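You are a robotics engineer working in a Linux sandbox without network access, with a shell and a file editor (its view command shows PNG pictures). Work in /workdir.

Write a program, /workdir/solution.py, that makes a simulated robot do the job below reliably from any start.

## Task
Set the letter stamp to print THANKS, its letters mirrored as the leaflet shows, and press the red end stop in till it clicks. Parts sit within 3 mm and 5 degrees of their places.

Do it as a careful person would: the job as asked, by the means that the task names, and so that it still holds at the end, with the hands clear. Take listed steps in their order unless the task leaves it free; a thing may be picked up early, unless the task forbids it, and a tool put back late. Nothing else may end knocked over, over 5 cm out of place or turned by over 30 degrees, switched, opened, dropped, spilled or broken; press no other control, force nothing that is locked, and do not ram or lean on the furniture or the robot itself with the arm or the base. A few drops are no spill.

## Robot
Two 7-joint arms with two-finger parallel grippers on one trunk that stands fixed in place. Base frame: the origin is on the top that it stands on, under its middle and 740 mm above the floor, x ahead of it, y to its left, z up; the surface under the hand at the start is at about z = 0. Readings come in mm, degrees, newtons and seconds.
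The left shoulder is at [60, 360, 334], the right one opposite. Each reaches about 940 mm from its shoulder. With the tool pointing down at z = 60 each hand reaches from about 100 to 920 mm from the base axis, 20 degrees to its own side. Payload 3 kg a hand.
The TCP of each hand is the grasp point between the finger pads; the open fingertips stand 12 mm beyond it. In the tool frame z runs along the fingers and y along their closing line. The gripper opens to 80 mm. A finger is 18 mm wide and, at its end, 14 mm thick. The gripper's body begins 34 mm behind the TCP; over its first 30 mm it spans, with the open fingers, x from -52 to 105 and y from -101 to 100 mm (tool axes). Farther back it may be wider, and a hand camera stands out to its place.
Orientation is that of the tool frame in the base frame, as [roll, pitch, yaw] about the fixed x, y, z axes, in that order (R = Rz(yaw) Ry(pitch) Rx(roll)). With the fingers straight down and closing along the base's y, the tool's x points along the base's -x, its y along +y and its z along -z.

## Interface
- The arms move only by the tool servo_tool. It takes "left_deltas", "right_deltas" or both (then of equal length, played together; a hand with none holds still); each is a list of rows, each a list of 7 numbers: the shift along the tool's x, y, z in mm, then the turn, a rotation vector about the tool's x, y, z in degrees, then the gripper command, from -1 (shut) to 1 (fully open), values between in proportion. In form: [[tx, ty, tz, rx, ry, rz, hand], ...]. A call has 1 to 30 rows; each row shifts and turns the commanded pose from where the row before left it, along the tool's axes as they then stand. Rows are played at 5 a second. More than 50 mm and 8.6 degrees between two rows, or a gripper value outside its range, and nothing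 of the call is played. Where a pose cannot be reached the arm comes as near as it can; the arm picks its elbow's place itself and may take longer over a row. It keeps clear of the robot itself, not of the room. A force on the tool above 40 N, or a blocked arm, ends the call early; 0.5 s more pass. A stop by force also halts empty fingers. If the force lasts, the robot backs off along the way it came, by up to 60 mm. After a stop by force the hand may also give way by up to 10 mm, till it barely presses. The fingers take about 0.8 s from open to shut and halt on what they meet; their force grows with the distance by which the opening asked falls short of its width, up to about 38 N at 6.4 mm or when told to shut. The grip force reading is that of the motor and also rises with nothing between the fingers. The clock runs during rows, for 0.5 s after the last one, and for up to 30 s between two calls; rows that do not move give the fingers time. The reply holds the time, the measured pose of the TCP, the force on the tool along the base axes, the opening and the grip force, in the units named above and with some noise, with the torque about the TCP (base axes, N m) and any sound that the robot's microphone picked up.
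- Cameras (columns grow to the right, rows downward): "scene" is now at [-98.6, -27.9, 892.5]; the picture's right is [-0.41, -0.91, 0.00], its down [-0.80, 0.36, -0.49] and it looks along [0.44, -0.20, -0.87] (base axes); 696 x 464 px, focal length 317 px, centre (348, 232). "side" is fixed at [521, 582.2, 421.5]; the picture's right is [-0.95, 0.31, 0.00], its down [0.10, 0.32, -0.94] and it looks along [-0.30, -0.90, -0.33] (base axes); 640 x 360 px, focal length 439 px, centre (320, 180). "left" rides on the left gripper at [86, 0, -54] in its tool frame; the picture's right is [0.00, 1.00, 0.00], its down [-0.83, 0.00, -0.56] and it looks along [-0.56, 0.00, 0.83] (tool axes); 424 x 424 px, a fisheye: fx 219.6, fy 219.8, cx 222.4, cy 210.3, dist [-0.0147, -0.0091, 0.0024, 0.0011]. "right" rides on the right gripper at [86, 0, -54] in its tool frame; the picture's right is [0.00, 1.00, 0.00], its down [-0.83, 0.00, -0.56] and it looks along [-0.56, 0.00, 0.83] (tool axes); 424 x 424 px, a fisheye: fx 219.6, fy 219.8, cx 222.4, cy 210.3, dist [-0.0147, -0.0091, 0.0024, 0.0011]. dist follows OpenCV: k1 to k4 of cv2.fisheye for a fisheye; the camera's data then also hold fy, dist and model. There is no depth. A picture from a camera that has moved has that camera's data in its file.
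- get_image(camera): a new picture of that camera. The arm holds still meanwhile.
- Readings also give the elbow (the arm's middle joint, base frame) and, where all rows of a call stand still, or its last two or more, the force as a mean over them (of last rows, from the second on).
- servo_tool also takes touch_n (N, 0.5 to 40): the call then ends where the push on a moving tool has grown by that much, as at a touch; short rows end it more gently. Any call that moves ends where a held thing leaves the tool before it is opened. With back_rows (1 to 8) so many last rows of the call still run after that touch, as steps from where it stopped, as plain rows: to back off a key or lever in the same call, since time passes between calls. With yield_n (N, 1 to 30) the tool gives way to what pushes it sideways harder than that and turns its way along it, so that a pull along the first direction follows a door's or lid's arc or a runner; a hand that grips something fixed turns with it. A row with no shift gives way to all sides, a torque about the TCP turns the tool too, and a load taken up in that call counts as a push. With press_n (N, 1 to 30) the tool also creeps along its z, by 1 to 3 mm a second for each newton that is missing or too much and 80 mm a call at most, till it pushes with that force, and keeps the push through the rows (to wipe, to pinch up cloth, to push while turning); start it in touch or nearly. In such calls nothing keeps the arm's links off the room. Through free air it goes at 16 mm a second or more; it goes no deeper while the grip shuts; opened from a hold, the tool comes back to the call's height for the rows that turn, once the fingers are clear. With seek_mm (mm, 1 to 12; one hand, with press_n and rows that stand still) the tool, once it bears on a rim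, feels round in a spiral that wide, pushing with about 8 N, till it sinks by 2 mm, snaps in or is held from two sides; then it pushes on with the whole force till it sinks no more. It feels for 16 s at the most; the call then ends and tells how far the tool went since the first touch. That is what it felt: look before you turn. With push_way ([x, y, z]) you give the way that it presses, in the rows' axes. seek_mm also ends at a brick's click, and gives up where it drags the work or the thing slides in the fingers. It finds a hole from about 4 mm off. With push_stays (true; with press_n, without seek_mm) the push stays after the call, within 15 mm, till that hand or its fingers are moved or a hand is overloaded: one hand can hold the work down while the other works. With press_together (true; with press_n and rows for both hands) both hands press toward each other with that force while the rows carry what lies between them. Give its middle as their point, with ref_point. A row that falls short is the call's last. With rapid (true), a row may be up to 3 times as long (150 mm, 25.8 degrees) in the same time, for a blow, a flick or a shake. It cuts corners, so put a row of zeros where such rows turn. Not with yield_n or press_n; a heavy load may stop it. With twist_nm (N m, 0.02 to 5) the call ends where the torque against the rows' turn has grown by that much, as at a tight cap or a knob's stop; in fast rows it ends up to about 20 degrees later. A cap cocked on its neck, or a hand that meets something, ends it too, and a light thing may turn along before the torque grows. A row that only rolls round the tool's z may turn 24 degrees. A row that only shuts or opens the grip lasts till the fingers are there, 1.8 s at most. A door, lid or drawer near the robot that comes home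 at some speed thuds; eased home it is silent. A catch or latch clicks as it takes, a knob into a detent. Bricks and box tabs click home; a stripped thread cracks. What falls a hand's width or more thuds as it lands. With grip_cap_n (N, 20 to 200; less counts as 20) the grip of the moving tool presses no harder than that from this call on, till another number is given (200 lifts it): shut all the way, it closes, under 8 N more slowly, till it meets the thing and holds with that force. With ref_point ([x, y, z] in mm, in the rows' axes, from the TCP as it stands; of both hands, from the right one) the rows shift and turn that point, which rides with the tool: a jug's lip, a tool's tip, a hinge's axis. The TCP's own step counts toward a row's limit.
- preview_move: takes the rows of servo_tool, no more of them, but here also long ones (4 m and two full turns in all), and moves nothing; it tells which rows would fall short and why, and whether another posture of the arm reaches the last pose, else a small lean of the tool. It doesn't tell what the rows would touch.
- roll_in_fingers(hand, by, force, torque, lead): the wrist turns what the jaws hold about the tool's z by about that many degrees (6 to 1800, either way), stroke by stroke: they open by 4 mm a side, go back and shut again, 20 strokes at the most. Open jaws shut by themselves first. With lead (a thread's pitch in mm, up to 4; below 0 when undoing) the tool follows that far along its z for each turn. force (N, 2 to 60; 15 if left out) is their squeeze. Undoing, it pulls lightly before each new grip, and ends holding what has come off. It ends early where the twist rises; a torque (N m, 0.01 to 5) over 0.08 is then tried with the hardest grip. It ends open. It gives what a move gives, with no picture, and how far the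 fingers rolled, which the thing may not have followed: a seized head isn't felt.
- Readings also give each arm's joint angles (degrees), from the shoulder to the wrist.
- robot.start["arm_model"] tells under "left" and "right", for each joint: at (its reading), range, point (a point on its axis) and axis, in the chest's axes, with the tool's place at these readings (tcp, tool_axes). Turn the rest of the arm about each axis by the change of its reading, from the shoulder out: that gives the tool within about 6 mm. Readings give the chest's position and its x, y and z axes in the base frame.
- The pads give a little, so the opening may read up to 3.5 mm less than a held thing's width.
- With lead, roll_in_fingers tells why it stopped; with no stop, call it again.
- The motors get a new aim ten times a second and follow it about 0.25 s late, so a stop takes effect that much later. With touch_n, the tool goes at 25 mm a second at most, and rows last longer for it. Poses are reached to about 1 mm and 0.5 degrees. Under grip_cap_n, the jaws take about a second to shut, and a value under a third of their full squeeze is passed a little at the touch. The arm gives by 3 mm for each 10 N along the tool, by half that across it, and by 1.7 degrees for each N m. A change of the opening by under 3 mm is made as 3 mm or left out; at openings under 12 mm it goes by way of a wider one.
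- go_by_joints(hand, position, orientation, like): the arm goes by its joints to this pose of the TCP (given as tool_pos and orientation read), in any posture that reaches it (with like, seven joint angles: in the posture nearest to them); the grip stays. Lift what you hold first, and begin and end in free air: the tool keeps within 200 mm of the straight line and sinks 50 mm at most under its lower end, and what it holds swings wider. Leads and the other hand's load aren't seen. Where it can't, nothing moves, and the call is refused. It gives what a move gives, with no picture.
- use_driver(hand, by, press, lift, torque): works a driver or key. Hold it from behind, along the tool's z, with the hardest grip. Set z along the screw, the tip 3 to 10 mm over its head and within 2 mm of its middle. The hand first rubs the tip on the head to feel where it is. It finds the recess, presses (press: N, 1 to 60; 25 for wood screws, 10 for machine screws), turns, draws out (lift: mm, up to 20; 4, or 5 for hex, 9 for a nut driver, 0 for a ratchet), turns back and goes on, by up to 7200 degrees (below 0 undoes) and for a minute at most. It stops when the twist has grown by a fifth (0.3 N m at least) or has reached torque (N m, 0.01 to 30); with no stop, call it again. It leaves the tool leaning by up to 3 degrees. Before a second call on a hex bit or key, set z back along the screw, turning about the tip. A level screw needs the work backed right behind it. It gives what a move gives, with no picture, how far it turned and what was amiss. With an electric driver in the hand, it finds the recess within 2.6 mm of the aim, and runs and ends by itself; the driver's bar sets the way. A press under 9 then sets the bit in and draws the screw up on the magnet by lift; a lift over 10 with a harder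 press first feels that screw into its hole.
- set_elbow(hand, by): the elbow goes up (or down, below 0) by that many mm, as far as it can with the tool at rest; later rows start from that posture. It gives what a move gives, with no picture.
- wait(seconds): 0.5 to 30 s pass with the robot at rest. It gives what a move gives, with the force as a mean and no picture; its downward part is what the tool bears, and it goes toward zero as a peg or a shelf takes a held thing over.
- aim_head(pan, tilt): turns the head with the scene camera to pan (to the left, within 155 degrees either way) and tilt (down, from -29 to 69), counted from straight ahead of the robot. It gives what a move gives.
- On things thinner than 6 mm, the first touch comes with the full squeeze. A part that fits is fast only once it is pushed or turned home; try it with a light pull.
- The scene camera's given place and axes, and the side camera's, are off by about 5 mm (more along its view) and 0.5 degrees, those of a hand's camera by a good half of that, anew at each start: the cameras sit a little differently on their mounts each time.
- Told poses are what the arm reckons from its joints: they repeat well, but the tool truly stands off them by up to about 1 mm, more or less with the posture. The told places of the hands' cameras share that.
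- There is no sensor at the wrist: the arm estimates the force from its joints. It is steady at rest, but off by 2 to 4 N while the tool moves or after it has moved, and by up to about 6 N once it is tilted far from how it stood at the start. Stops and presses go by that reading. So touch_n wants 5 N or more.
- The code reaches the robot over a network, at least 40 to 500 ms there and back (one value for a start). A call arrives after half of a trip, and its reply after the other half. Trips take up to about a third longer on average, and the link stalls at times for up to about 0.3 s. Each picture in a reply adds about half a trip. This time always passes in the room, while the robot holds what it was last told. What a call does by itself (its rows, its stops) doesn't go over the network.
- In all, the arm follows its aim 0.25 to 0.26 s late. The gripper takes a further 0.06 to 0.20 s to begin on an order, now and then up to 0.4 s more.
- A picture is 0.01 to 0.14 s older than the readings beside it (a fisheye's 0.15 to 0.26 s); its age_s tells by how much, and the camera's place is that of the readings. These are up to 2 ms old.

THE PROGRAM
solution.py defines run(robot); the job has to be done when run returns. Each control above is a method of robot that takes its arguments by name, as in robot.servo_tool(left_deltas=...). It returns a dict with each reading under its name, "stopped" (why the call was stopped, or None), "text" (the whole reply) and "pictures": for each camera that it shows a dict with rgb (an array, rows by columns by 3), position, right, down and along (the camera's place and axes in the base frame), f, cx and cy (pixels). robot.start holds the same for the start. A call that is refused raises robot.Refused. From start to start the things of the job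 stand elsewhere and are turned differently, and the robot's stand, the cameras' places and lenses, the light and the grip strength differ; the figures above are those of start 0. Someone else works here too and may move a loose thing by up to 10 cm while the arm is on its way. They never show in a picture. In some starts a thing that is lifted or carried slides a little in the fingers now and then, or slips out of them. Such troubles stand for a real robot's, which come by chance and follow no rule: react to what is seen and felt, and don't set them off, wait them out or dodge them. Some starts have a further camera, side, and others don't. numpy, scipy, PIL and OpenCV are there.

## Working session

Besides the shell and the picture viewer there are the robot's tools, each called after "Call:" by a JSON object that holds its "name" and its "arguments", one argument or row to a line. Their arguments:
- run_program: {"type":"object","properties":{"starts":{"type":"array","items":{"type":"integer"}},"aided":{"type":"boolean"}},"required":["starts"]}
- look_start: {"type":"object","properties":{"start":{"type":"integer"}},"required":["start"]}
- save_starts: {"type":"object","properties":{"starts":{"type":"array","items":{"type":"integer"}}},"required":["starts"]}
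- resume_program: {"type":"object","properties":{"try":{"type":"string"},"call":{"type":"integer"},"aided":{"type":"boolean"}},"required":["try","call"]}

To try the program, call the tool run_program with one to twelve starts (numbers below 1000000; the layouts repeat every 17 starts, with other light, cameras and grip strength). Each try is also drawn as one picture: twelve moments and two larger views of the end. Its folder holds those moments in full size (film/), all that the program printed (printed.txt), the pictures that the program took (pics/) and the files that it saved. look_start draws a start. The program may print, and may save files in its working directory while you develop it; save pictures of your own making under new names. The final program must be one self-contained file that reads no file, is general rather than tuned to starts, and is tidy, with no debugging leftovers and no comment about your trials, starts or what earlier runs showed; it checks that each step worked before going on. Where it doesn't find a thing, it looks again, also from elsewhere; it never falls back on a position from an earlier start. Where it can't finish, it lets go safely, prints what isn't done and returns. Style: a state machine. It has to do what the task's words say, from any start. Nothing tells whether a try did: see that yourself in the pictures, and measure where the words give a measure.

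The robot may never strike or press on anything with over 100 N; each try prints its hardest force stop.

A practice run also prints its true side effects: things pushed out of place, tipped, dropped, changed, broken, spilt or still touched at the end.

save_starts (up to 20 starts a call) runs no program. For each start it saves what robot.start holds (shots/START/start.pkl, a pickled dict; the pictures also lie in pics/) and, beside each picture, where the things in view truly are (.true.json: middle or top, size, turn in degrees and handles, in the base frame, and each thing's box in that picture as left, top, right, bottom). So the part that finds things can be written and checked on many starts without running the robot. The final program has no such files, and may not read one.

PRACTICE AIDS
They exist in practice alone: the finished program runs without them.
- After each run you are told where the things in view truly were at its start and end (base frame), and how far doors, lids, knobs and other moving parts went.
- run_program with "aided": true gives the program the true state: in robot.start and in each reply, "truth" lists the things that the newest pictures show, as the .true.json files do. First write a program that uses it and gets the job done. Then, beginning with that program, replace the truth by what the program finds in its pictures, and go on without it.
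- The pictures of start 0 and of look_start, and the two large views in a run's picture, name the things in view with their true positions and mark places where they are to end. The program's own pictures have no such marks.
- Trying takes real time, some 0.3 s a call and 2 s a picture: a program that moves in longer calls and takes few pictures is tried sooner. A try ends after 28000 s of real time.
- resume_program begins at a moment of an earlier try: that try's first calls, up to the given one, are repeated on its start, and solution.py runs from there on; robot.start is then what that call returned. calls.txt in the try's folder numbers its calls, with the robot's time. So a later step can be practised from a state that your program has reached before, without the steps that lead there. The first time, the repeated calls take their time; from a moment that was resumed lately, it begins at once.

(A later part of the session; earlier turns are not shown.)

```bash
cd /workdir && cat dev/t55.py dev/t56.py dev/t11.py dev/t47.py dev/build.sh dev/hooks.py; ls; ls runs 2>/dev/null | tail -30
```

```text
import glob,re,numpy as np
rows=[]
for f in sorted(glob.glob('runs/*/trace.txt')):
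    L=open(f).read().split('\n'); name=None; state=None; prev=None
    for i,l in enumerate(L):
        m=re.match(r'  plan (.+?) (left|right) (stage|slot) tilt (-?\d+) \[(.*?)\]',l)
        if m: name=m[1]; tilt=int(m[4])
        if re.match(r'[A-Z_]+ cpu',l): state=l.split()[0]
        p=re.match(r'   #\d+ t(\d+) [lr] \[(.*?)\]',l)
        if p and 'left the tool' in l:
            pos=np.array(p[2].split(),float); end=None
            for k in L[i:]:
                m=re.match(r'  plan (.+?) (left|right) (stage|slot) tilt (-?\d+) \[(.*?)\] (\S+) up \[(.*?)\]',k)
                if m and m[1]==name and float(m[5].split()[2])<30: end=np.array(m[5].split(),float); up=float(m[7].split()[2]); break
            if end is not None: rows.append((state+('/servo' if 'in row' in l else '/joint'),name[0],tilt,pos[2],np.linalg.norm((pos-prev)[:2]),np.linalg.norm((end-pos)[:2]),up,f[5:-10]))
        if p: prev=np.array(p[2].split(),float)
for r in sorted(rows,key=lambda r:(r[0],r[3])): print('%-15s %s t%4d z%4.0f moved%4.0f scatter%4.0f up%2.0f %s'%r)
__name__='x'; exec(open('dev/t47.py').read()); exec(open('dev/t11.py').read().split("if __name__")[0].split('\n',1)[1])
sc=scene_of(3); P=np.array([547,-501,12.]); print('bench',carry(inverse(sc.bench),P))
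for n in 'THAN': p=sc.parts[n]; p.pose=sc.stamp@p.place(); sc.row.append(p)
sc.parts['K'].pose=None; ims=[]
for f in sorted(glob.glob('runs/028_start649/pics/*_left.png')+glob.glob('runs/028_start649/pics/*_right.png')):
    n=int(f.split('/')[-1][:3])
    if n<170: continue
    v=pic(f[:-4])
    if np.linalg.norm((v.eye-P)[:2])<1.25*v.eye[2]:
        spots=[s for s in find_spots(v,sc.bench,sc.fixtures()) if np.linalg.norm(s-P)<40]
        out=''
        for s in spots: m=find_fallen(v,sc.parts['K'],s,sc.fixtures()); out=f'cos{unit(v.eye-s)[2]:.2f} d{np.linalg.norm(v.eye-s):.0f} {m.score:.2f} up{m.pose[:3,2].round(1)}'
        print(n,v.eye.round(),v.shows(P[None],sc.fixtures()),out)
        c,r=v.pixels(P[None])[0].round().astype(int); im=cv2.copyMakeBorder(cv2.imread(f),60,60,60,60,0)
        if v.shows(P[None])[0]: ims.append(cv2.putText(cv2.resize(im[r:r+120,c:c+120],(180,180)),str(n),(4,14),0,.5,(0,255,255),1))
ims+=[ims[0]*0]*(-len(ims)%6); cv2.imwrite('/tmp/x.png',np.vstack([np.hstack(ims[i:i+6]) for i in range(0,len(ims),6)]))
H=fake(sc); K=sc.parts['K']
for rest in FALLEN[:2]:
  for yaw in (113,23,-67,-157):
    K.pose=K.resting(level(547,-501,yaw)@rest); t0=time.time(); pl=plan_for(H,K); print(yaw,pl and desc(pl),f'{time.time()-t0:.0f}s')
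exec(open('dev/data.py').read())
import json,time,types
def truth(k):
    T={}
    for f in glob.glob(f'shots/{k}/pics/*.true.json'): T.update({t['name']:t for t in json.load(open(f))['things']})
    if k==10: T['stamp holder']={'centre':[325,-472,41]}
    return T
def scene_of(k):
    T=truth(k); sc=Scene(); sc.bench=sc.stamp=level(*T['stamp holder']['centre'][:2],-90)
    lf=T['stamp leaflet']; sc.leaflet=level(*lf['centre'][:2],lf['yaw'])@shift(0,-96)
    for n,t in T.items():
        if 'block' in n: sc.parts[n[7].upper()].pose=level(*t['centre'][:2],t['yaw'],12)
        if 'stop' in n: sc.parts[STOP].pose=level(*t['centre'][:2],t['yaw'],8)@shift(-5)@turn('y',-90)
    if sc.parts['E'].pose is None: sc.parts['E'].pose=sc.bench@level(-210,10,-6,12)
    if sc.parts[STOP].pose is None: sc.parts[STOP].pose=sc.bench@level(-110,-110,-6,8)@turn('y',-90)
    return sc
def fake(sc):
    arms={s:types.SimpleNamespace(joints=PARKED,side=s,shuns=lambda t:False) for s in SIDES}
    return types.SimpleNamespace(scene=sc,arms=arms,working=arms['left'])
def desc(pl): return f' {pl.part.name[0]}:{pl.side[0]}{tilt_of(pl.pick.tool):.0f}'+('*' if pl.rest is not None else '')+('n' if pl.pick.opening<pl.grip.width+10 else '')+('^' if abs(pl.pick.hover[2,3]-pl.pick.tool[2,3]-100)>1 else '')
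if __name__=='__main__':
  for k in map(int,sys.argv[1:]):
    sc=scene_of(k); H=fake(sc); arms=H.arms; active='left'; line=f'{k}:'; t0=time.time()
    for n in [*WORD,STOP]:
        p=sc.parts[n]
        if p.pose is None: line+=f' {n[0]}?'; continue
        for step in range(5):
            pl=plan_for(H,p)
            if pl is None: line+=f' {n[0]}:NONE'; break
            line+=desc(pl)
            arms[active].joints=PARKED; active=pl.side; arms[active].joints=pl.put.posture; H.working=arms[active]
            if pl.rest is None: break
            pl.part.pose=pl.rest
        p.pose=sc.stamp@p.place(); sc.row.append(p)
    pl=Planner(H,p).pressing(); line+=' P'+(desc(pl)+f'h{heading_of(inverse(sc.stamp)@pl.pick.tool):.0f}' if pl else 'NONE')
    print(line,f'{time.time()-t0:.0f}s',flush=True)
exec(open('dev/data.py').read())
import json
def pic(path):
    j=json.load(open(path+'.json')); j['rgb']=cv2.imread(path+'.png')[...,::-1]
    T=np.eye(4); T[:3,:3]=np.array([j['right'],j['down'],j['along']]).T; T[:3,3]=j['position']
    tool=T@inverse(CAMERA_MOUNT)
    return View(j,T,[b.moved(tool,3) for b in HAND_BODY[:2]+fingers(2)])
if __name__=='__main__':
    d=load('027_start636')[-1]; sc=scene_from(d); sc.row=sc.row[:5]; sc.parts['S'].pose=None
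    ims=[]
    for n in (244,247,256,277,280,286,292,303,306,311,316,319,322,325,328,331,336,339):
        v=pic(f'runs/026_start636/pics/{n}_left')
        spots=find_spots(v,sc.bench,sc.fixtures()); out=[]
        for s in spots:
            if is_red(v,s) or np.linalg.norm(s[:2]-(335,38))<20 or np.linalg.norm(s[:2]-(265,-377))<20: continue
            m=find_fallen(v,sc.parts['S'],s,sc.fixtures())
            out.append(f'{s[:2].round()} cos{unit(v.eye-s)[2]:.2f} d{np.linalg.norm(v.eye-s):.0f} {m.score:.2f} up{m.pose[:3,2].round(1)} rgb{v.sample(v.pixels(s[None]+(0,0,8)))[0].round()}')
        print(n,v.eye.round(),out)
#!/bin/sh
# build.sh [final]
cd /workdir
cat src/*.py > solution.py
[ "$1" = final ] || cat dev/hooks.py >> solution.py
python3 -m py_compile solution.py && wc -l solution.py


# ---- development only
import pickle, time, traceback
np.set_printoptions(suppress=True, precision=1, linewidth=200)
_LOG = open('trace.txt', 'w'); _VIEWS = []; _JOB = []
def _say(*a): print(*a, file=_LOG, flush=True)
def _fmt(T): return f'{T[:3,3]}{rotation_vector(T)}'
_n0 = Arm._note
def _note(self, reply):
    r = _n0(self, reply); J = _JOB[0]
    h = ' '.join(l for l in reply['text'].splitlines() if 'heard' in l)
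    if h: h += str([k for k in reply if 'heard' in k or 'sound' in k])
    t = self.tool; rel = carry(inverse(J.scene.stamp), t[:3,3]) if J.scene.stamp is not None else t[:3,3]
    _say(f"   #{_CALLS[0]} t{reply['time']:.0f} {self.side[0]} {t[:3,3]} rel{rel} h{heading_of(t):.0f} t{tilt_of(t):.0f} gap{self.gap:.1f} F{self.force} q{self.joints.round().astype(int).tolist()}", h, ('STOP ' + r) if r else '')
    return r
Arm._note = _note
_l0 = Arm.look
def _look(self):
    pics = []; p0 = self.picture
    def grab():
        pics.append(p0()); return pics[-1]
    self.picture = grab
    v = _l0(self); del self.picture; J = _JOB[0]
    _VIEWS.append(dict(call=_CALLS[0], picture=pics[0], tool=self.tool, mount=self.mount, gap=self.gap, side=self.side, hold=J.hold, part=J.plan and J.plan.part.name,
        bench=J.scene.bench, stamp=J.scene.stamp, leaflet=J.scene.leaflet, poses={n: None if p.pose is None else p.pose.copy() for n, p in J.scene.parts.items()}, row=[p.name for p in J.scene.row], state=_STATE[0],
        joints={s: a.joints for s, a in J.hands.arms.items()}, strays=list(J.scene.strays)))
    _say(f'   look {len(_VIEWS)-1} (call {_CALLS[0]})'); return v
Arm.look = _look
_STATE = ['']; _CALLS = [0]
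def _wrap(name):
    f = getattr(Job, name)
    def g(self):
        _STATE[0] = name; _say(name.upper(), f'cpu{time.process_time():.0f}')
        try: r = f(self)
        except Setback as e: _say('  SETBACK', e); raise
        if r in (State.APPROACH, State.FETCH):
            p = self.plan; _say('  plan', p.part.name, p.side, 'stage' if p.rest is not None else 'slot', 'tilt', round(tilt_of(p.pick.tool)), p.pose[:3,3], round(heading_of(p.pose)), 'up', p.pose[2,:3], '->', p.put.tool[:3,3], round(tilt_of(p.put.tool)))
        if name in ('survey', 'search', 'set_down', 'review'): _say('  known', {n: (*p.pose[:3,3].round().tolist(), round(heading_of(p.pose))) for n, p in self.scene.parts.items() if p.pose is not None and p not in self.scene.row}, 'strays', self.scene.strays)
        return r
    setattr(Job, name, g)
for _s in State:
    if _s is not State.DONE: _wrap(_s.name.lower())
_s0 = Scene.find_in_slot
def _fis(self, view, part, *a):
    p = _s0(self, view, part, *a); _say('  inslot', part.name, None if p is None else _fmt(inverse(self.stamp @ part.place()) @ p)); return p
Scene.find_in_slot = _fis
_h0 = find_hold
def find_hold(view, part, tool, hold):
    h = _h0(view, part, tool, hold)
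    _say('  hold change', part.name, None if h is None else _fmt(hold @ inverse(h))); return h
_f0 = fit_holder
def fit_holder(view, stamp, *a):
    r = _f0(view, stamp, *a); _say('  holder', r[0][:3,3], f'{heading_of(r[0]):.2f} share {r[1]:.2f}'); return r
_r0 = refine
def refine(*a, **k):
    m = _r0(*a, **k)
    if _STATE[0] not in ('survey', 'search', 'approach'): _say(f'    refine {m.part.name} {a[1].score:.2f}->{m.score:.2f}')
    return m
_w0 = Arm.swing
def _swing(self, joints):
    r = _w0(self, joints)
    if not r: _say('   STRAYED', np.round(joints))
    return r
Arm.swing = _swing
class _Counting:
    def __init__(self, robot): self._r = robot
    def __getattr__(self, k):
        v = getattr(self._r, k)
        if not callable(v) or k == 'Refused': return v
        def g(*a, **kw):
            _CALLS[0] += 1
            try:
                r = v(*a, **kw)
                if k == 'go_by_joints':
                    dev = np.abs(np.array(r[kw['hand'] + '_joint angles']) - kw['like']).max()
                    if dev > 3: _say(f'   DEVIATION {dev:.0f}', np.round(kw['like']))
                return r
            except self._r.Refused as e: _say('   REFUSED', k, str(e)[:120]); raise
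        return g
def run(robot):
    job = Job(_Counting(robot)); _JOB.append(job)
    try: job.run()
    finally: pickle.dump(_VIEWS, open('views.pkl', 'wb'))
__pycache__
dev
pics
runs
shots
solution.py
src
start0
v
024_start613
024_start622
025_start0
025_start333
026_start630
026_start631
026_start632
026_start633
026_start634
026_start635
026_start636
026_start637
026_start638
026_start639
026_start640
026_start641
027_start630
027_start636
028_start642
028_start643
028_start644
028_start645
028_start646
028_start647
028_start648
028_start649
028_start650
028_start651
028_start652
028_start653
```

```bash
cd /workdir && python3 dev/t55.py; cat runs/028_start644/printed.txt | head -30; cat runs/028_start649/printed.txt; ls runs/028_start644; tail -5 runs/028_start644/calls.txt
```

```text
CARRY/joint     S t   0 z  73 moved  25 scatter  26 up 1 022_start537
CARRY/joint     T t   0 z  81 moved  20 scatter  36 up 0 011_start316
CARRY/joint     A t   0 z  92 moved  49 scatter  91 up-1 019_start503
CARRY/joint     T t   0 z  95 moved  85 scatter  51 up 0 011_start316
CARRY/joint     H t  12 z  97 moved  54 scatter  48 up 0 023_start571
CARRY/joint     S t  10 z  99 moved  49 scatter 111 up 0 024_start588
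CARRY/joint     e t -10 z 112 moved  11 scatter 106 up 0 027_start630
CARRY/joint     T t   0 z 116 moved  19 scatter  64 up 0 011_start316
CARRY/joint     S t  36 z 117 moved  40 scatter 153 up 0 018_start409
CARRY/joint     K t -32 z 117 moved   1 scatter 201 up 0 027_start630
CARRY/joint     T t  10 z 120 moved  53 scatter  22 up 0 011_start316
CARRY/joint     K t -18 z 120 moved  37 scatter 122 up 0 022_start520
CARRY/joint     A t  48 z 120 moved  69 scatter  19 up 0 011_start316
CARRY/joint     A t  48 z 122 moved  19 scatter 155 up 0 011_start316
CARRY/joint     A t   0 z 123 moved   1 scatter  24 up 0 011_start316
CARRY/joint     A t -18 z 124 moved  16 scatter   7 up 1 011_start314
CARRY/joint     T t   0 z 126 moved  37 scatter  16 up 1 019_start500
CARRY/joint     S t   0 z 128 moved  16 scatter  84 up 0 018_start409
CARRY/joint     K t  36 z 130 moved  78 scatter  58 up 0 023_start503
CARRY/joint     N t  24 z 130 moved  97 scatter  82 up 0 011_start315
CARRY/joint     K t  36 z 134 moved  64 scatter 165 up 0 011_start316
CARRY/joint     H t  12 z 138 moved   0 scatter  57 up 0 019_start503
CARRY/joint     K t  12 z 152 moved  49 scatter 117 up 1 019_start500
CARRY/joint     H t   0 z 162 moved  86 scatter 159 up 1 011_start314
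CARRY/joint     S t  36 z 170 moved  25 scatter 187 up 0 017_start409
CARRY/joint     A t   0 z 251 moved  23 scatter  46 up 0 011_start316
CARRY/servo     H t  20 z 174 moved   4 scatter 168 up 0 023_start571
GRIP/servo      e t -18 z  56 moved   0 scatter   8 up 0 023_start537
GRIP/servo      H t  40 z  63 moved  26 scatter  17 up 1 011_start200
GRIP/servo      H t  36 z  72 moved   1 scatter   5 up 1 022_start540
GRIP/servo      A t  48 z  77 moved   1 scatter  26 up 0 019_start510
GRIP/servo      H t  30 z  80 moved   0 scatter   9 up 0 017_start409
GRIP/servo      H t -32 z  86 moved   0 scatter  29 up-1 017_start409
GRIP/servo      N t  24 z  90 moved   1 scatter   8 up 1 023_start571
GRIP/servo      H t  10 z  99 moved   1 scatter  66 up-1 017_start409
GRIP/servo      H t -12 z 111 moved   1 scatter  23 up 0 017_start408
GRIP/servo      H t  36 z 116 moved   1 scatter  29 up 0 019_start503
GRIP/servo      A t -32 z 117 moved   1 scatter  56 up 0 022_start554
GRIP/servo      A t  12 z 118 moved   1 scatter   2 up 1 018_start409
GRIP/servo      K t  10 z 125 moved   1 scatter  20 up 1 017_start409
GRIP/servo      S t -12 z 126 moved   0 scatter   5 up 1 019_start510
GRIP/servo      A t  24 z 127 moved   1 scatter  15 up 1 022_start554
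GRIP/servo      A t  24 z 128 moved   1 scatter 145 up 0 022_start554
SET_DOWN/servo  N t   0 z  44 moved   0 scatter  11 up 1 019_start510
SET_DOWN/servo  H t   0 z  54 moved   0 scatter   2 up 1 027_start630
SET_DOWN/servo  N t  20 z  55 moved   1 scatter  41 up 0 017_start408
SET_DOWN/servo  K t  10 z  56 moved   1 scatter 106 up 0 027_start630
SET_DOWN/servo  N t   0 z  57 moved   1 scatter  15 up-1 017_start408
SET_DOWN/servo  A t  10 z  74 moved   1 scatter  67 up-1 019_start510
SET_DOWN/servo  A t  30 z  78 moved   1 scatter   1 up 0 022_start554
The letter T is in the slot.
The letter H is in the slot.
The letter A is in the slot.
The letter N is in the slot.
The letter K is in the slot.
The letter S is in the slot.
CARRY: the left arm was stopped: stopped (left hand): the held thing left the tool; the commanded pose is now the measured one
APPROACH: the left arm has no free way
APPROACH: the left arm has no free way
APPROACH: the left arm has no free way
APPROACH: the right arm has no free way
APPROACH: the right arm has no free way
APPROACH: the right arm has no free way
APPROACH: the right arm has no free way
APPROACH: the right arm has no free way
APPROACH: the right arm has no free way
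APPROACH: the right arm has no free way
APPROACH: the left arm has no free way
APPROACH: the left arm has no free way
APPROACH: the left arm has no free way
APPROACH: the left arm has no free way
APPROACH: the left arm has no free way
APPROACH: the left arm has no free way
APPROACH: the left arm has no free way
APPROACH: the left arm has no free way
APPROACH: the left arm has no free way
APPROACH: the left arm has no free way
APPROACH: the left arm has no free way
APPROACH: the right arm has no free way
APPROACH: the right arm has no free way
CARRY: the left arm was stopped: stopped (left hand): the held thing left the tool; the commanded pose is now the measured one
The letter T is in the slot.
The letter H is in the slot.
The letter A is in the slot.
CARRY: the left arm was stopped: stopped (left hand): the held thing left the tool; the commanded pose is now the measured one
The letter N is in the slot.
CARRY: the left arm was stopped: stopped (left hand): the held thing left the tool; the commanded pose is now the measured one
SEARCH: the letter K was not found
SEARCH: the letter K was not found
SEARCH: the letter K was not found
Not done: the letter K is not in its place; the letter S is not in its place; the end stop is not in its place; the end stop has not clicked.
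calls.txt
film
film.png
pics
printed.txt
solution.py
241 972.5 s servo_tool
242 1003.9 s servo_tool
243 1034.9 s servo_tool
244 1065.9 s servo_tool
245 1079.9 s go_by_joints
```

```bash
cd /workdir && cat src/40_view.py src/45_find.py
```

```text
# ---------------------------------------------------------------- pictures

# What grows across an edge, as weights on the logarithms of red, green and blue.
LIGHTER, ANYTHING = (1.0, 0.0, 0.0), (0.0, 0.0, 0.0)
LESS_RED, LESS_YELLOW = (-1.0, 1.5, -0.5), (1.0, -2.0, 1.0)


def outline(corners, normal, contrast, step, closed=True):
    """Samples of an edge that runs anticlockwise about `normal`, with the inside on its left.

    Each holds a point, the edge's direction, the way out and the contrast in going out.
    """
    corners = np.asarray(corners, float)
    rows = []
    for a, b in list(zip(corners, np.roll(corners, -1, 0)))[:None if closed else -1]:
        count = max(1, int(np.linalg.norm(b - a) / step))
        along = unit(b - a)
        rows += [(a + (b - a) * (k + 0.5) / count, along, np.cross(along, normal), contrast)
                 for k in range(count)]
    return np.array(rows)


def silhouette(box, eye, contrast):
    """Samples of the edges that bound a box as seen from `eye`."""
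    eye, rows = carry(box.back, eye), []
    for first, second in itertools.combinations(np.concatenate([np.eye(3), -np.eye(3)]), 2):
        along = np.cross(first, second)
        shown = [normal @ eye > np.abs(normal) @ box.half for normal in (first, second)]
        if along.any() and shown[0] != shown[1]:
            reach = np.abs(along) @ box.half - 1.5
            rows += [((first + second) * box.half + t * along, along, first + second, contrast)
                     for t in span(-reach, reach, 1.5)]
    return carry_edges(box.pose, np.array(rows).reshape(-1, 4, 3))


def carry_edges(pose, edges):
    moved = edges.copy()
    moved[:, :3] = edges[:, :3] @ pose[:3, :3].T
    moved[:, 0] += pose[:3, 3]
    return moved


class View:
    """A picture from a hand's camera, with the camera's pose and the boxes of the hand in it."""

    def __init__(self, picture, camera, screens=()):
        self.camera, self.screens = camera, list(screens)
        self.eye = camera[:3, 3]
        self.focal = np.array([picture["f"], picture["fy"]])
        self.centre = np.array([picture["cx"], picture["cy"]])
        self.bend = picture["dist"]
        rgb = cv2.GaussianBlur(np.asarray(picture["rgb"], np.float32), (0, 0), 0.6)
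        self.size = np.array(rgb.shape[1::-1])
        # The gripper's white body fills the foot of the picture and tells the colour cast.
        white = np.median(rgb[-52:-28, 160:-140], (0, 1)) + 1
        self.rgb = rgb * (white.mean() / white)
        red, green, blue = cv2.split(cv2.GaussianBlur(np.log(self.rgb + 10), (0, 0), 0.6))
        self.light = self.rgb[..., 0].copy()
        self.warm = np.clip((red - blue - 0.06) / 0.12, 0, 1)
        self.hue = np.clip(red - 2 * green + blue, -0.2, 0.2)  # low on wood, high on rubber
        self.brown = np.clip((red - green - 0.12) / 0.1, 0, 1)
        self.crimson = np.clip((red - green - 1.5 * (green - blue) - 0.14) / 0.2, 0, 1)

    def pixels(self, points):
        local = (np.asarray(points, float) - self.eye) @ self.camera[:3, :3]
        off_axis = np.linalg.norm(local[..., :2], axis=-1, keepdims=True) + 1e-9
        angle = np.arctan2(off_axis, local[..., 2:])
        angle = angle * np.polyval([*self.bend[::-1], 1], np.minimum(angle, 1.5) ** 2)
        return local[..., :2] * angle / off_axis * self.focal + self.centre

    def shows(self, points, boxes=()):
        """Which points lie in the picture, hidden neither by the hand nor by `boxes`."""
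        pixels = self.pixels(points)
        seen = ((pixels > 4) & (pixels < self.size - 5)).all(-1)
        seen &= np.linalg.norm(pixels - self.centre, axis=-1) < 0.97 * self.focal[0]
        for box in [*self.screens, *boxes]:
            seen &= ~box.hides(self.eye, points)
        return seen

    def sample(self, pixels, image=None):
        image = self.rgb if image is None else image
        rows = np.asarray(pixels, np.float32).reshape(-1, pixels.shape[-2], 2)
        values = cv2.remap(image, rows, None, cv2.INTER_LINEAR, borderMode=cv2.BORDER_REPLICATE)
        return values.reshape(pixels.shape[:-1] + image.shape[2:])

    def evened(self, point):
        """The picture's brightness, with shadows toned down but not the print near a point."""
        size = min(int(10 * self.focal[0] / np.linalg.norm(point - self.eye)) | 1, 31)
        around = cv2.morphologyEx(self.light, cv2.MORPH_CLOSE,
                                  cv2.getStructuringElement(cv2.MORPH_ELLIPSE, (size, size)))
        return self.light * (128 / (around + 5)) ** 0.7

    def find_edges(self, pose, edges, reach):
        """Search across each edge sample: where the edge lies, its normal and its strength."""
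        points = carry(pose, edges[:, 0])
        pixels = self.pixels(points)
        along, out = (self.pixels(points + 0.2 * edges[:, k] @ pose[:3, :3].T) - pixels
                      for k in (1, 2))
        along = unit(along)
        normal = unit(out - along * (out * along).sum(1, keepdims=True))
        steps = np.arange(-reach - 1, reach + 1.1, 0.5)
        line = pixels[:, None] + steps[:, None] * normal[:, None]
        colours = np.mean([self.sample(line + k * along[:, None]) for k in (-0.8, 0, 0.8)], 0)
        slope = np.linalg.norm(colours[:, 2:] - colours[:, :-2], axis=2)
        logs = np.einsum("nsc,nc->ns", np.log(colours + 8), edges[:, 3])
        fitting = np.clip((logs[:, 2:] - logs[:, :-2]) / 0.03, 0, 1)
        fitting[~edges[:, 3].any(1)] = 1
        merit = np.sqrt(slope) * fitting * np.exp(-0.5 * (steps[1:-1] / reach) ** 2)
        merit[:, 1:-1] *= (slope[:, 1:-1] >= slope[:, :-2]) & (slope[:, 1:-1] >= slope[:, 2:])
        peak = merit[:, 1:-1].argmax(1) + 1
        index = np.arange(len(peak))
        before, top, after = (slope[index, peak + k] for k in (-1, 0, 1))
        fine = 0.25 * (after - before) / np.maximum(2 * top - before - after, 1e-3)
        offset = steps[peak + 1] + np.clip(fine, -0.5, 0.5)
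        strength = np.clip(top / 15, 0, 1) * fitting[index, peak] * (merit[index, peak] > 0)
        return pixels + offset[:, None] * normal, normal, strength

    def fit(self, pose, edges, slack, reaches=(4, 2.5, 1.5)):
        """Move a pose, along and about its own axes, till its edges lie on the picture's.

        `slack` tells how far it may be off in each of the six. Returns the pose and the share
        of the edges that agree.
        """
        if len(edges) < 8:
            return pose, 0.0
        free = np.flatnonzero(slack)
        basis = np.diag(np.asarray(slack, float))[free]
        amounts = np.zeros(len(free))

        def moved(amounts):
            step = amounts @ basis
            return pose @ shift(*step[:3]) @ spin(step[3:])

        def misses(amounts):
            return ((self.pixels(carry(moved(amounts), edges[:, 0])) - found) * normal).sum(1)

        for reach in reaches:
            found, normal, strength = self.find_edges(moved(amounts), edges, reach)
            miss = misses(amounts)
            slopes = np.stack([(misses(amounts + 0.01 * axis) - miss) / 0.01
                               for axis in np.eye(len(free))], 1)
            change = np.zeros(len(free))
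            for tolerance in np.geomspace(reach, max(0.5, reach / 4), 6):
                weight = strength / (1 + ((miss + slopes @ change) / tolerance) ** 2)
                weighed = slopes.T * weight
                change = -np.linalg.solve(weighed @ slopes + np.eye(len(free)),
                                          weighed @ miss + amounts)
            amounts = amounts + change
        return moved(amounts), float(np.mean((np.abs(misses(amounts)) < 1) & (strength > 0.25)))


# ---------------------------------------------------------------- finding things

def find_mount(picture, gap):
    """Where the camera sits on the hand, from where it sees the dark pads on the white fingers."""
    edges = []
    for way in (1, -1):
        inner, outer = way * (gap / 2 + 2.5), way * (gap / 2 + 9.27)
        corners = [(9, inner, 9.27), (9, outer, 9.27), (9, outer, -4.66), (-10.1, outer, -4.66),
                   (-10.1, inner, -4.66)]
        edges += [outline(corners[:3][::-way], (1, 0, 0), LIGHTER, 1.0, closed=False),
                  outline(corners[2:][::-way], (0, 0, -1), LIGHTER, 1.0, closed=False)]
    edges = carry_edges(inverse(CAMERA_MOUNT), np.concatenate(edges))
    view, slack = View(picture, np.eye(4)), (3, 3, 5, 0.1, 0.1, 0.3)
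    guess, _ = max((view.fit(shift(*offset), edges, slack, (7, 4, 2))
                    for offset in lattice((0, -5, 5), (0, -5, 5), (0, -5, 5))),
                   key=lambda fitted: fitted[1])
    error, share = view.fit(shift(*guess[:3, 3]), edges, slack)
    return CAMERA_MOUNT @ inverse(error), share


def find_pattern(views, tint, inside, outside, area, yaws, cell=4.0):
    """The level pose at which the points `inside` have a tint and those `outside` have not.

    Returns the pose, within the x and y ranges of `area`, and a score of up to 1.
    """
    margin = int(np.linalg.norm(outside[:, :2], axis=1).max() / cell) + 2
    xs, ys = (np.arange(low - margin * cell, high + margin * cell, cell) for low, high in area)
    layers = {}
    for z in {*inside[:, 2], *outside[:, 2]}:
        points = lattice(xs, ys, [z]).reshape(len(xs), len(ys), 3)
        seen = np.array([view.shows(points) for view in views])
        tints = np.array([view.sample(view.pixels(points), tint(view)) for view in views])
        layers[z] = ((tints - 0.5) * seen).sum(0) / np.maximum(seen.sum(0), 1)

    def mean_at(points, yaw):
        total = 0
        for (i, j, _), z in zip(np.round(carry(turn("z", yaw), points) / cell).astype(int),
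                                points[:, 2]):
            total = total + layers[z][margin + i:i - margin, margin + j:j - margin]
        return total / len(points)

    scores = np.array([mean_at(inside, yaw) - mean_at(outside, yaw) for yaw in yaws])
    k, i, j = np.unravel_index(cv2.GaussianBlur(scores, (3, 3), 0).argmax(), scores.shape)
    return level(xs[margin + i], ys[margin + j], yaws[k]), scores[k, i, j]


def fit_holder(view, stamp, slack, reaches, blockers=()):
    """Fit the stamp's frame to the outline of the holder's rim; also tells how well it agrees."""
    edges = outline(HOLDER.corners()[[1, 5, 7, 3]], (0, 0, 1), LESS_RED, 2.5)
    placed = carry_edges(stamp, edges)
    averted = ((view.eye - placed[:, 0]) * placed[:, 2]).sum(1) < 0
    seen = view.shows(placed[:, 0], blockers)
    return view.fit(stamp, edges[averted & seen], slack, reaches)


def find_holder(views, area):
    """The stamp's frame, roughly and but for a half turn, with a score."""
    inside = lattice(span(-80, 80, 10), (-16, 0, 16), [RIM])
    outside = np.concatenate([lattice(span(-80, 80, 16), (-30, 30), [RIM]),
                              lattice((-93, 93), span(-16, 16, 6), [RIM])])
    return find_pattern(views, lambda view: view.brown, inside, outside, area, np.arange(0, 180, 5))


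def orient_holder(view, stamp):
    """Of the frame and its half turn, the one that has the dark peg hole where it belongs."""
    def brightness(pose):
        spots = lattice(PEG_HOLE + span(-3, 3, 1), span(-3, 3, 1), [SLOT_FLOOR])
        return np.percentile(view.sample(view.pixels(carry(pose, spots)), view.light), 25)

    return min(stamp, stamp @ turn("z", 180), key=brightness)


def find_leaflet(views, stamp):
    """The leaflet's frame, from the two brown pictures along its lower edge, with a score."""
    inside = np.concatenate([lattice(span(16, 188, 14), (34, 50, 66), [0]),
                             lattice(span(-172, -24, 14), (50, 66), [0]),
                             lattice(span(-80, -24, 14), [34], [0])])
    outside = np.concatenate([lattice(span(10, 190, 15), (18, 82), [0]),
                              lattice(span(-180, -130, 12), [18], [0]),
                              lattice((-194, -187, -8, 2, 200, 206), (34, 50, 66), [0])])
    corners = carry(stamp, lattice((-260, 260), (70, 320), [0]))[:, :2]
    return find_pattern(views, lambda view: view.warm, carry(SHEET, inside), carry(SHEET, outside),
                        list(zip(corners.min(0), corners.max(0))),
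                        heading_of(stamp) + np.arange(-35, 35.1, 1.25))


def find_spots(view, stamp, blockers, cell=3.0):
    """Middles of the wooden or red patches on the table below the camera.

    In bright light bare wood burns out to a pale yellow; it is then told by outshining the table.
    """
    reach = 1.25 * view.eye[2]
    steps = np.arange(-reach, reach, cell)
    points = lattice(view.eye[0] + steps, view.eye[1] + steps, [HALF_HEIGHT])
    points = points.reshape(len(steps), len(steps), 3)
    pixels = view.pixels(points)
    tint, light, hue = (view.sample(pixels, image) for image in (view.warm, view.light, view.hue))
    shine = cv2.morphologyEx(light, cv2.MORPH_TOPHAT, np.ones((15, 15)))
    tint[(light > 230) & (shine > 40) & (hue < -0.025)] = 1
    warm = tint > 0
    tint[warm] *= (view.shows(farther(view.eye, points[warm]), blockers)
                   & (WORK_AREA.moved(stamp).distance(points[warm]) < 0))
    tint = cv2.GaussianBlur(cv2.morphologyEx(tint, cv2.MORPH_CLOSE, np.ones((3, 3))), (0, 0), 2.6)
    spots = points[(tint == cv2.dilate(tint, np.ones((9, 9)))) & (tint > 0.3)]
    return spots[np.linalg.norm(spots[:, :2] - view.eye[:2], axis=1) < reach - 25]


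def farther(eye, points):
    """Where the lines of sight through some points meet the table."""
    return eye + (points - eye) * (eye[2] / np.maximum(eye[2] - points[..., 2:], 1))


GLYPH_SCALE, GLYPH_MIDDLE = 8, 160
GLYPH_MAPS = {letter: cv2.fillPoly(np.zeros((2 * GLYPH_MIDDLE + 1,) * 2, np.uint8),
                                   [np.int32(np.round(ring * GLYPH_SCALE + GLYPH_MIDDLE))
                                    for ring in rings], 1) for letter, rings in GLYPHS.items()}


def draw_face(part, eye, points):
    """How light a block's face is along lines of sight, and which of them meet the face."""
    rays = points - eye
    dark = np.zeros(len(points), bool)
    for z in (TYPE_FACE, (TYPE_FACE + TYPE_FOOT) / 2, TYPE_FOOT):
        hits = eye[:2] + rays[:, :2] * (z - eye[2]) / np.minimum(rays[:, 2:], -1e-3)
        cells = np.clip(hits * GLYPH_SCALE + GLYPH_MIDDLE + 0.5, 0, 2 * GLYPH_MIDDLE).astype(int)
        dark |= GLYPH_MAPS[part.name][cells[:, 1], cells[:, 0]] > 0
    return ~dark, dark | (np.abs(hits) < part.body.half[:2] - 1.2).all(1)


def draw_shape(part, eye, points):
    """The hue that a part shows along lines of sight, and which of them pass near it."""
    beyond = eye + 2 * (points - eye)
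    body, extra, near = (box.hides(eye, beyond) for box in (
        part.body, part.extra, part.bounds.moved(np.eye(4), 8 if part.name == STOP else 3)))
    if part.name == STOP:
        return body | extra, near
    rubber = extra & (~body | (eye[2] > WOOD_TOP))
    return np.where(rubber, 0.8, -1.0 * body) * draw_face(part, eye, points)[0], near


Match = namedtuple("Match", "score part pose")
ON_LEVEL = (2, 2, 0, 0, 0, 6)  # slack of a part that rests on something level


def level_shifts(reach, step):
    return lattice(span(-reach, reach, step), span(-reach, reach, step), [0])


def recognise(view, guesses, shifts, blockers=(), by_face=True):
    """Compare the picture with drawings of parts in poses near one another, each at many shifts.

    A block is told by its face or by its shape, the stop by its shape. Returns the best match
    for each guess, best first; the score is the correlation.
    """
    is_stop = guesses[0][0].name == STOP
    by_face = by_face and not is_stop
    middle = np.mean([carry(pose, (0, 0, TYPE_FOOT * by_face)) for _, pose in guesses], 0)
    image, draw = ((view.evened(middle), draw_face) if by_face else
                   (view.crimson if is_stop else view.hue, draw_shape))
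    way = unit(middle - view.eye)
    right = unit(np.cross(view.camera[:3, 1], way))
    steps = np.linspace(-1, 1, 41) * (18 if by_face else 27)
    grid = middle + lattice(steps, steps) @ [right, np.cross(way, right)]
    values = view.sample(view.pixels(grid + shifts[:, None]), image)
    values -= values.mean(1, keepdims=True)
    seen = view.shows(grid, blockers) if by_face else view.shows(farther(view.eye, grid), blockers)
    blur = 1.1 * np.linalg.norm(middle - view.eye) / view.focal[0] / (steps[1] - steps[0])
    drawings, masks, shares = [], [], []
    for part, pose in guesses:
        back = inverse(pose)
        drawing, mask = draw(part, carry(back, view.eye), carry(back, grid))
        needed = mask if by_face else drawing != 0
        shares.append(seen[needed].sum() / max(60, needed.sum()))
        drawing = cv2.GaussianBlur(np.float32(drawing).reshape(41, 41), (0, 0), blur).ravel()
        mask = mask & seen
        drawings.append((drawing - drawing[mask].sum() / max(1, mask.sum())) * mask)
        masks.append(mask)
    drawings, masks = np.float32(drawings).T, np.float32(masks).T
    spread = values ** 2 @ masks - (values @ masks) ** 2 / np.maximum(masks.sum(0), 1)
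    scores = values @ drawings / np.sqrt(np.maximum(spread, 0) * (drawings ** 2).sum(0) + 1)
    scores *= np.clip(np.array(shares) / 0.75, 0, 1)
    matches = [Match(float(column.max()), part, shift(*shifts[column.argmax()]) @ pose)
               for (part, pose), column in zip(guesses, scores.T)]
    return sorted(matches, key=lambda match: -match.score)


def part_edges(part, eye):
    """The edges that a part shows to an eye, which is given in its own frame."""
    edges = silhouette(part.body, eye, LESS_RED if part.name == STOP else ANYTHING)
    beside = edges[:, 0] + edges[:, 2]
    if part.name == STOP:
        edges[:, 0] -= 0.2 * edges[:, 2]  # they are rounded
        return edges[~part.extra.moved(np.eye(4), 1.0).hides(eye, 2 * beside - eye)]
    edges = [edges[edges[:, 0, 2] < WOOD_TOP - 1]]
    seam = outline(part.body.corners()[[1, 5, 7, 3]], (0, 0, 1), LESS_YELLOW, 1.5)
    shown = (unit(eye - seam[:, 0]) * seam[:, 2]).sum(1) > 0.25
    seam[:, 2] = 0, 0, 1
    edges.append(seam[shown])
    if unit(eye - (0, 0, TYPE_FACE))[2] > 0.25:
        letter = np.concatenate([outline(np.insert(ring, 2, TYPE_FACE, 1), (0, 0, 1), LIGHTER, 1.2)
                                 for ring in GLYPHS[part.name]])
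        letter[((eye - letter[:, 0]) * letter[:, 2]).sum(1) > 0, 0, 2] = TYPE_FOOT
        edges.append(letter[draw_face(part, eye, letter[:, 0] + 1.2 * letter[:, 2])[0]])
    return np.concatenate(edges)


def fit_part(view, part, pose, axes, slack, reaches, blockers=()):
    """Fit a part's pose to the picture's edges, moving it along and about `axes` by `slack`.

    Also tells the share of its edges that agree.
    """
    pivot = axes.copy()
    pivot[:3, 3] = pose[:3, 3]
    edges = carry_edges(pose, part_edges(part, carry(inverse(pose), view.eye)))
    edges = edges[view.shows(edges[:, 0], blockers)]
    fitted, share = view.fit(pivot, carry_edges(inverse(pivot), edges), slack, reaches)
    return fitted @ inverse(pivot) @ pose, share


def refine(view, match, axes, slack, blockers=(), by_face=True):
    """A match fitted to the picture's edges and scored anew."""
    pixel = np.linalg.norm(match.pose[:3, 3] - view.eye) / view.focal[0]
    reaches = (np.clip(1.6 / pixel, 1.5, 3.5), 2, 1.5, 1.5)
    pose, _ = fit_part(view, match.part, match.pose, axes, slack, reaches, blockers)
    return recognise(view, [(match.part, pose)], np.zeros((1, 3)), blockers, by_face)[0]


def facing(view, match):
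    """Where a fallen block's letter faces: to the side that has a rosy strip, or else down."""
    top = carry(match.pose, match.part.body.corners())[:, 2].max()
    sides = [level(*match.pose[:2, 3], level_axis(match.pose) + yaw, top)
             for yaw in range(0, 360, 90)]
    lines = lattice(span(9, 17, 1), span(-7, 7, 1), [0]).reshape(9, -1, 3)
    red, green, blue = np.transpose([view.sample(view.pixels(carry(side, lines))).mean(1)
                                     for side in sides])
    rosy = (red - green - 0.8 * np.abs(green - blue)).max(0) / red.max()
    return sides[rosy.argmax()][:3, 0] if rosy.max() > np.sort(rosy)[-2] + 0.015 else (0, 0, -1)


def find_fallen(view, part, spot, blockers):
    """The best match for a part that lies on a side or upside down at a spot."""
    guesses = [(part, part.resting(level(*spot[:2], yaw) @ rest))
               for rest in FALLEN for yaw in range(0, 360, 10)]
    matches = recognise(view, guesses, level_shifts(9, 1.5), blockers, by_face=False)
    if part.name != STOP:
        way = facing(view, matches[0])
        matches = [match for match in matches if match.pose[:3, 2] @ way > 0.95]
    return max((refine(view, match, np.eye(4), ON_LEVEL, blockers, by_face=False)
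                for match in matches[:4]), key=lambda match: match.score)


def find_on_holder(view, stamp, blockers):
    """The middle of a patch on the holder that is not of its brown, in the stamp's frame."""
    xs, ys = span(-82, 82, 2), span(-18, 18, 2)
    points = carry(stamp, lattice(xs, ys, [RIM])).reshape(len(xs), len(ys), 3)
    pixels = view.pixels(points)
    red, green, blue = np.log(view.sample(pixels) + 10).transpose(2, 0, 1)
    on_rim = np.abs(ys) > 15
    brown = (red - green) / np.median((red - green)[:, on_rim])
    wooden = (brown < 0.8) & (green - blue > 0.8 * (red - green))
    lighter = green > np.median(green[:, on_rim]) + 0.2
    odd = wooden | lighter | (brown < 0.45) | (view.sample(pixels, view.crimson) > 0.8)
    patch = cv2.morphologyEx(np.float32(odd & view.shows(points, blockers)), cv2.MORPH_CLOSE,
                             np.ones((5, 5)))
    patch = cv2.GaussianBlur(patch, (0, 0), 4, borderType=cv2.BORDER_CONSTANT)
    if patch.max() < 0.43:
        return None
    point = points[patch > 0.8 * patch.max()].mean(0)
    return carry(inverse(stamp), point + (view.eye - point) * TYPE_FOOT / (view.eye[2] - RIM))


def find_hold(view, part, tool, hold):
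    """The tool's pose in the frame of the part that it holds, allowing for a slide; or None."""
    expected = tool @ inverse(hold)
    here = shift(*expected[:3, 3])
    fits = [fit_part(view, part, shift(*tool[:3, :3] @ slide) @ here @ spin(tool[:3, 1] * angle)
                     @ inverse(here) @ expected, tool, (2, 0.3, 2, 0.5, 1, 0.5), (5, 3, 1.5, 1.5))
            for angle in (0, -9, 9) for slide in lattice((0, -4, 4), [0], (0, -4, 4, 8))]
    pose, share = max(fits, key=lambda fit: fit[1] - np.dot(apart(fit[0], expected), (0.015, 0.03)))
    return inverse(pose) @ tool if share > 0.6 else None
```

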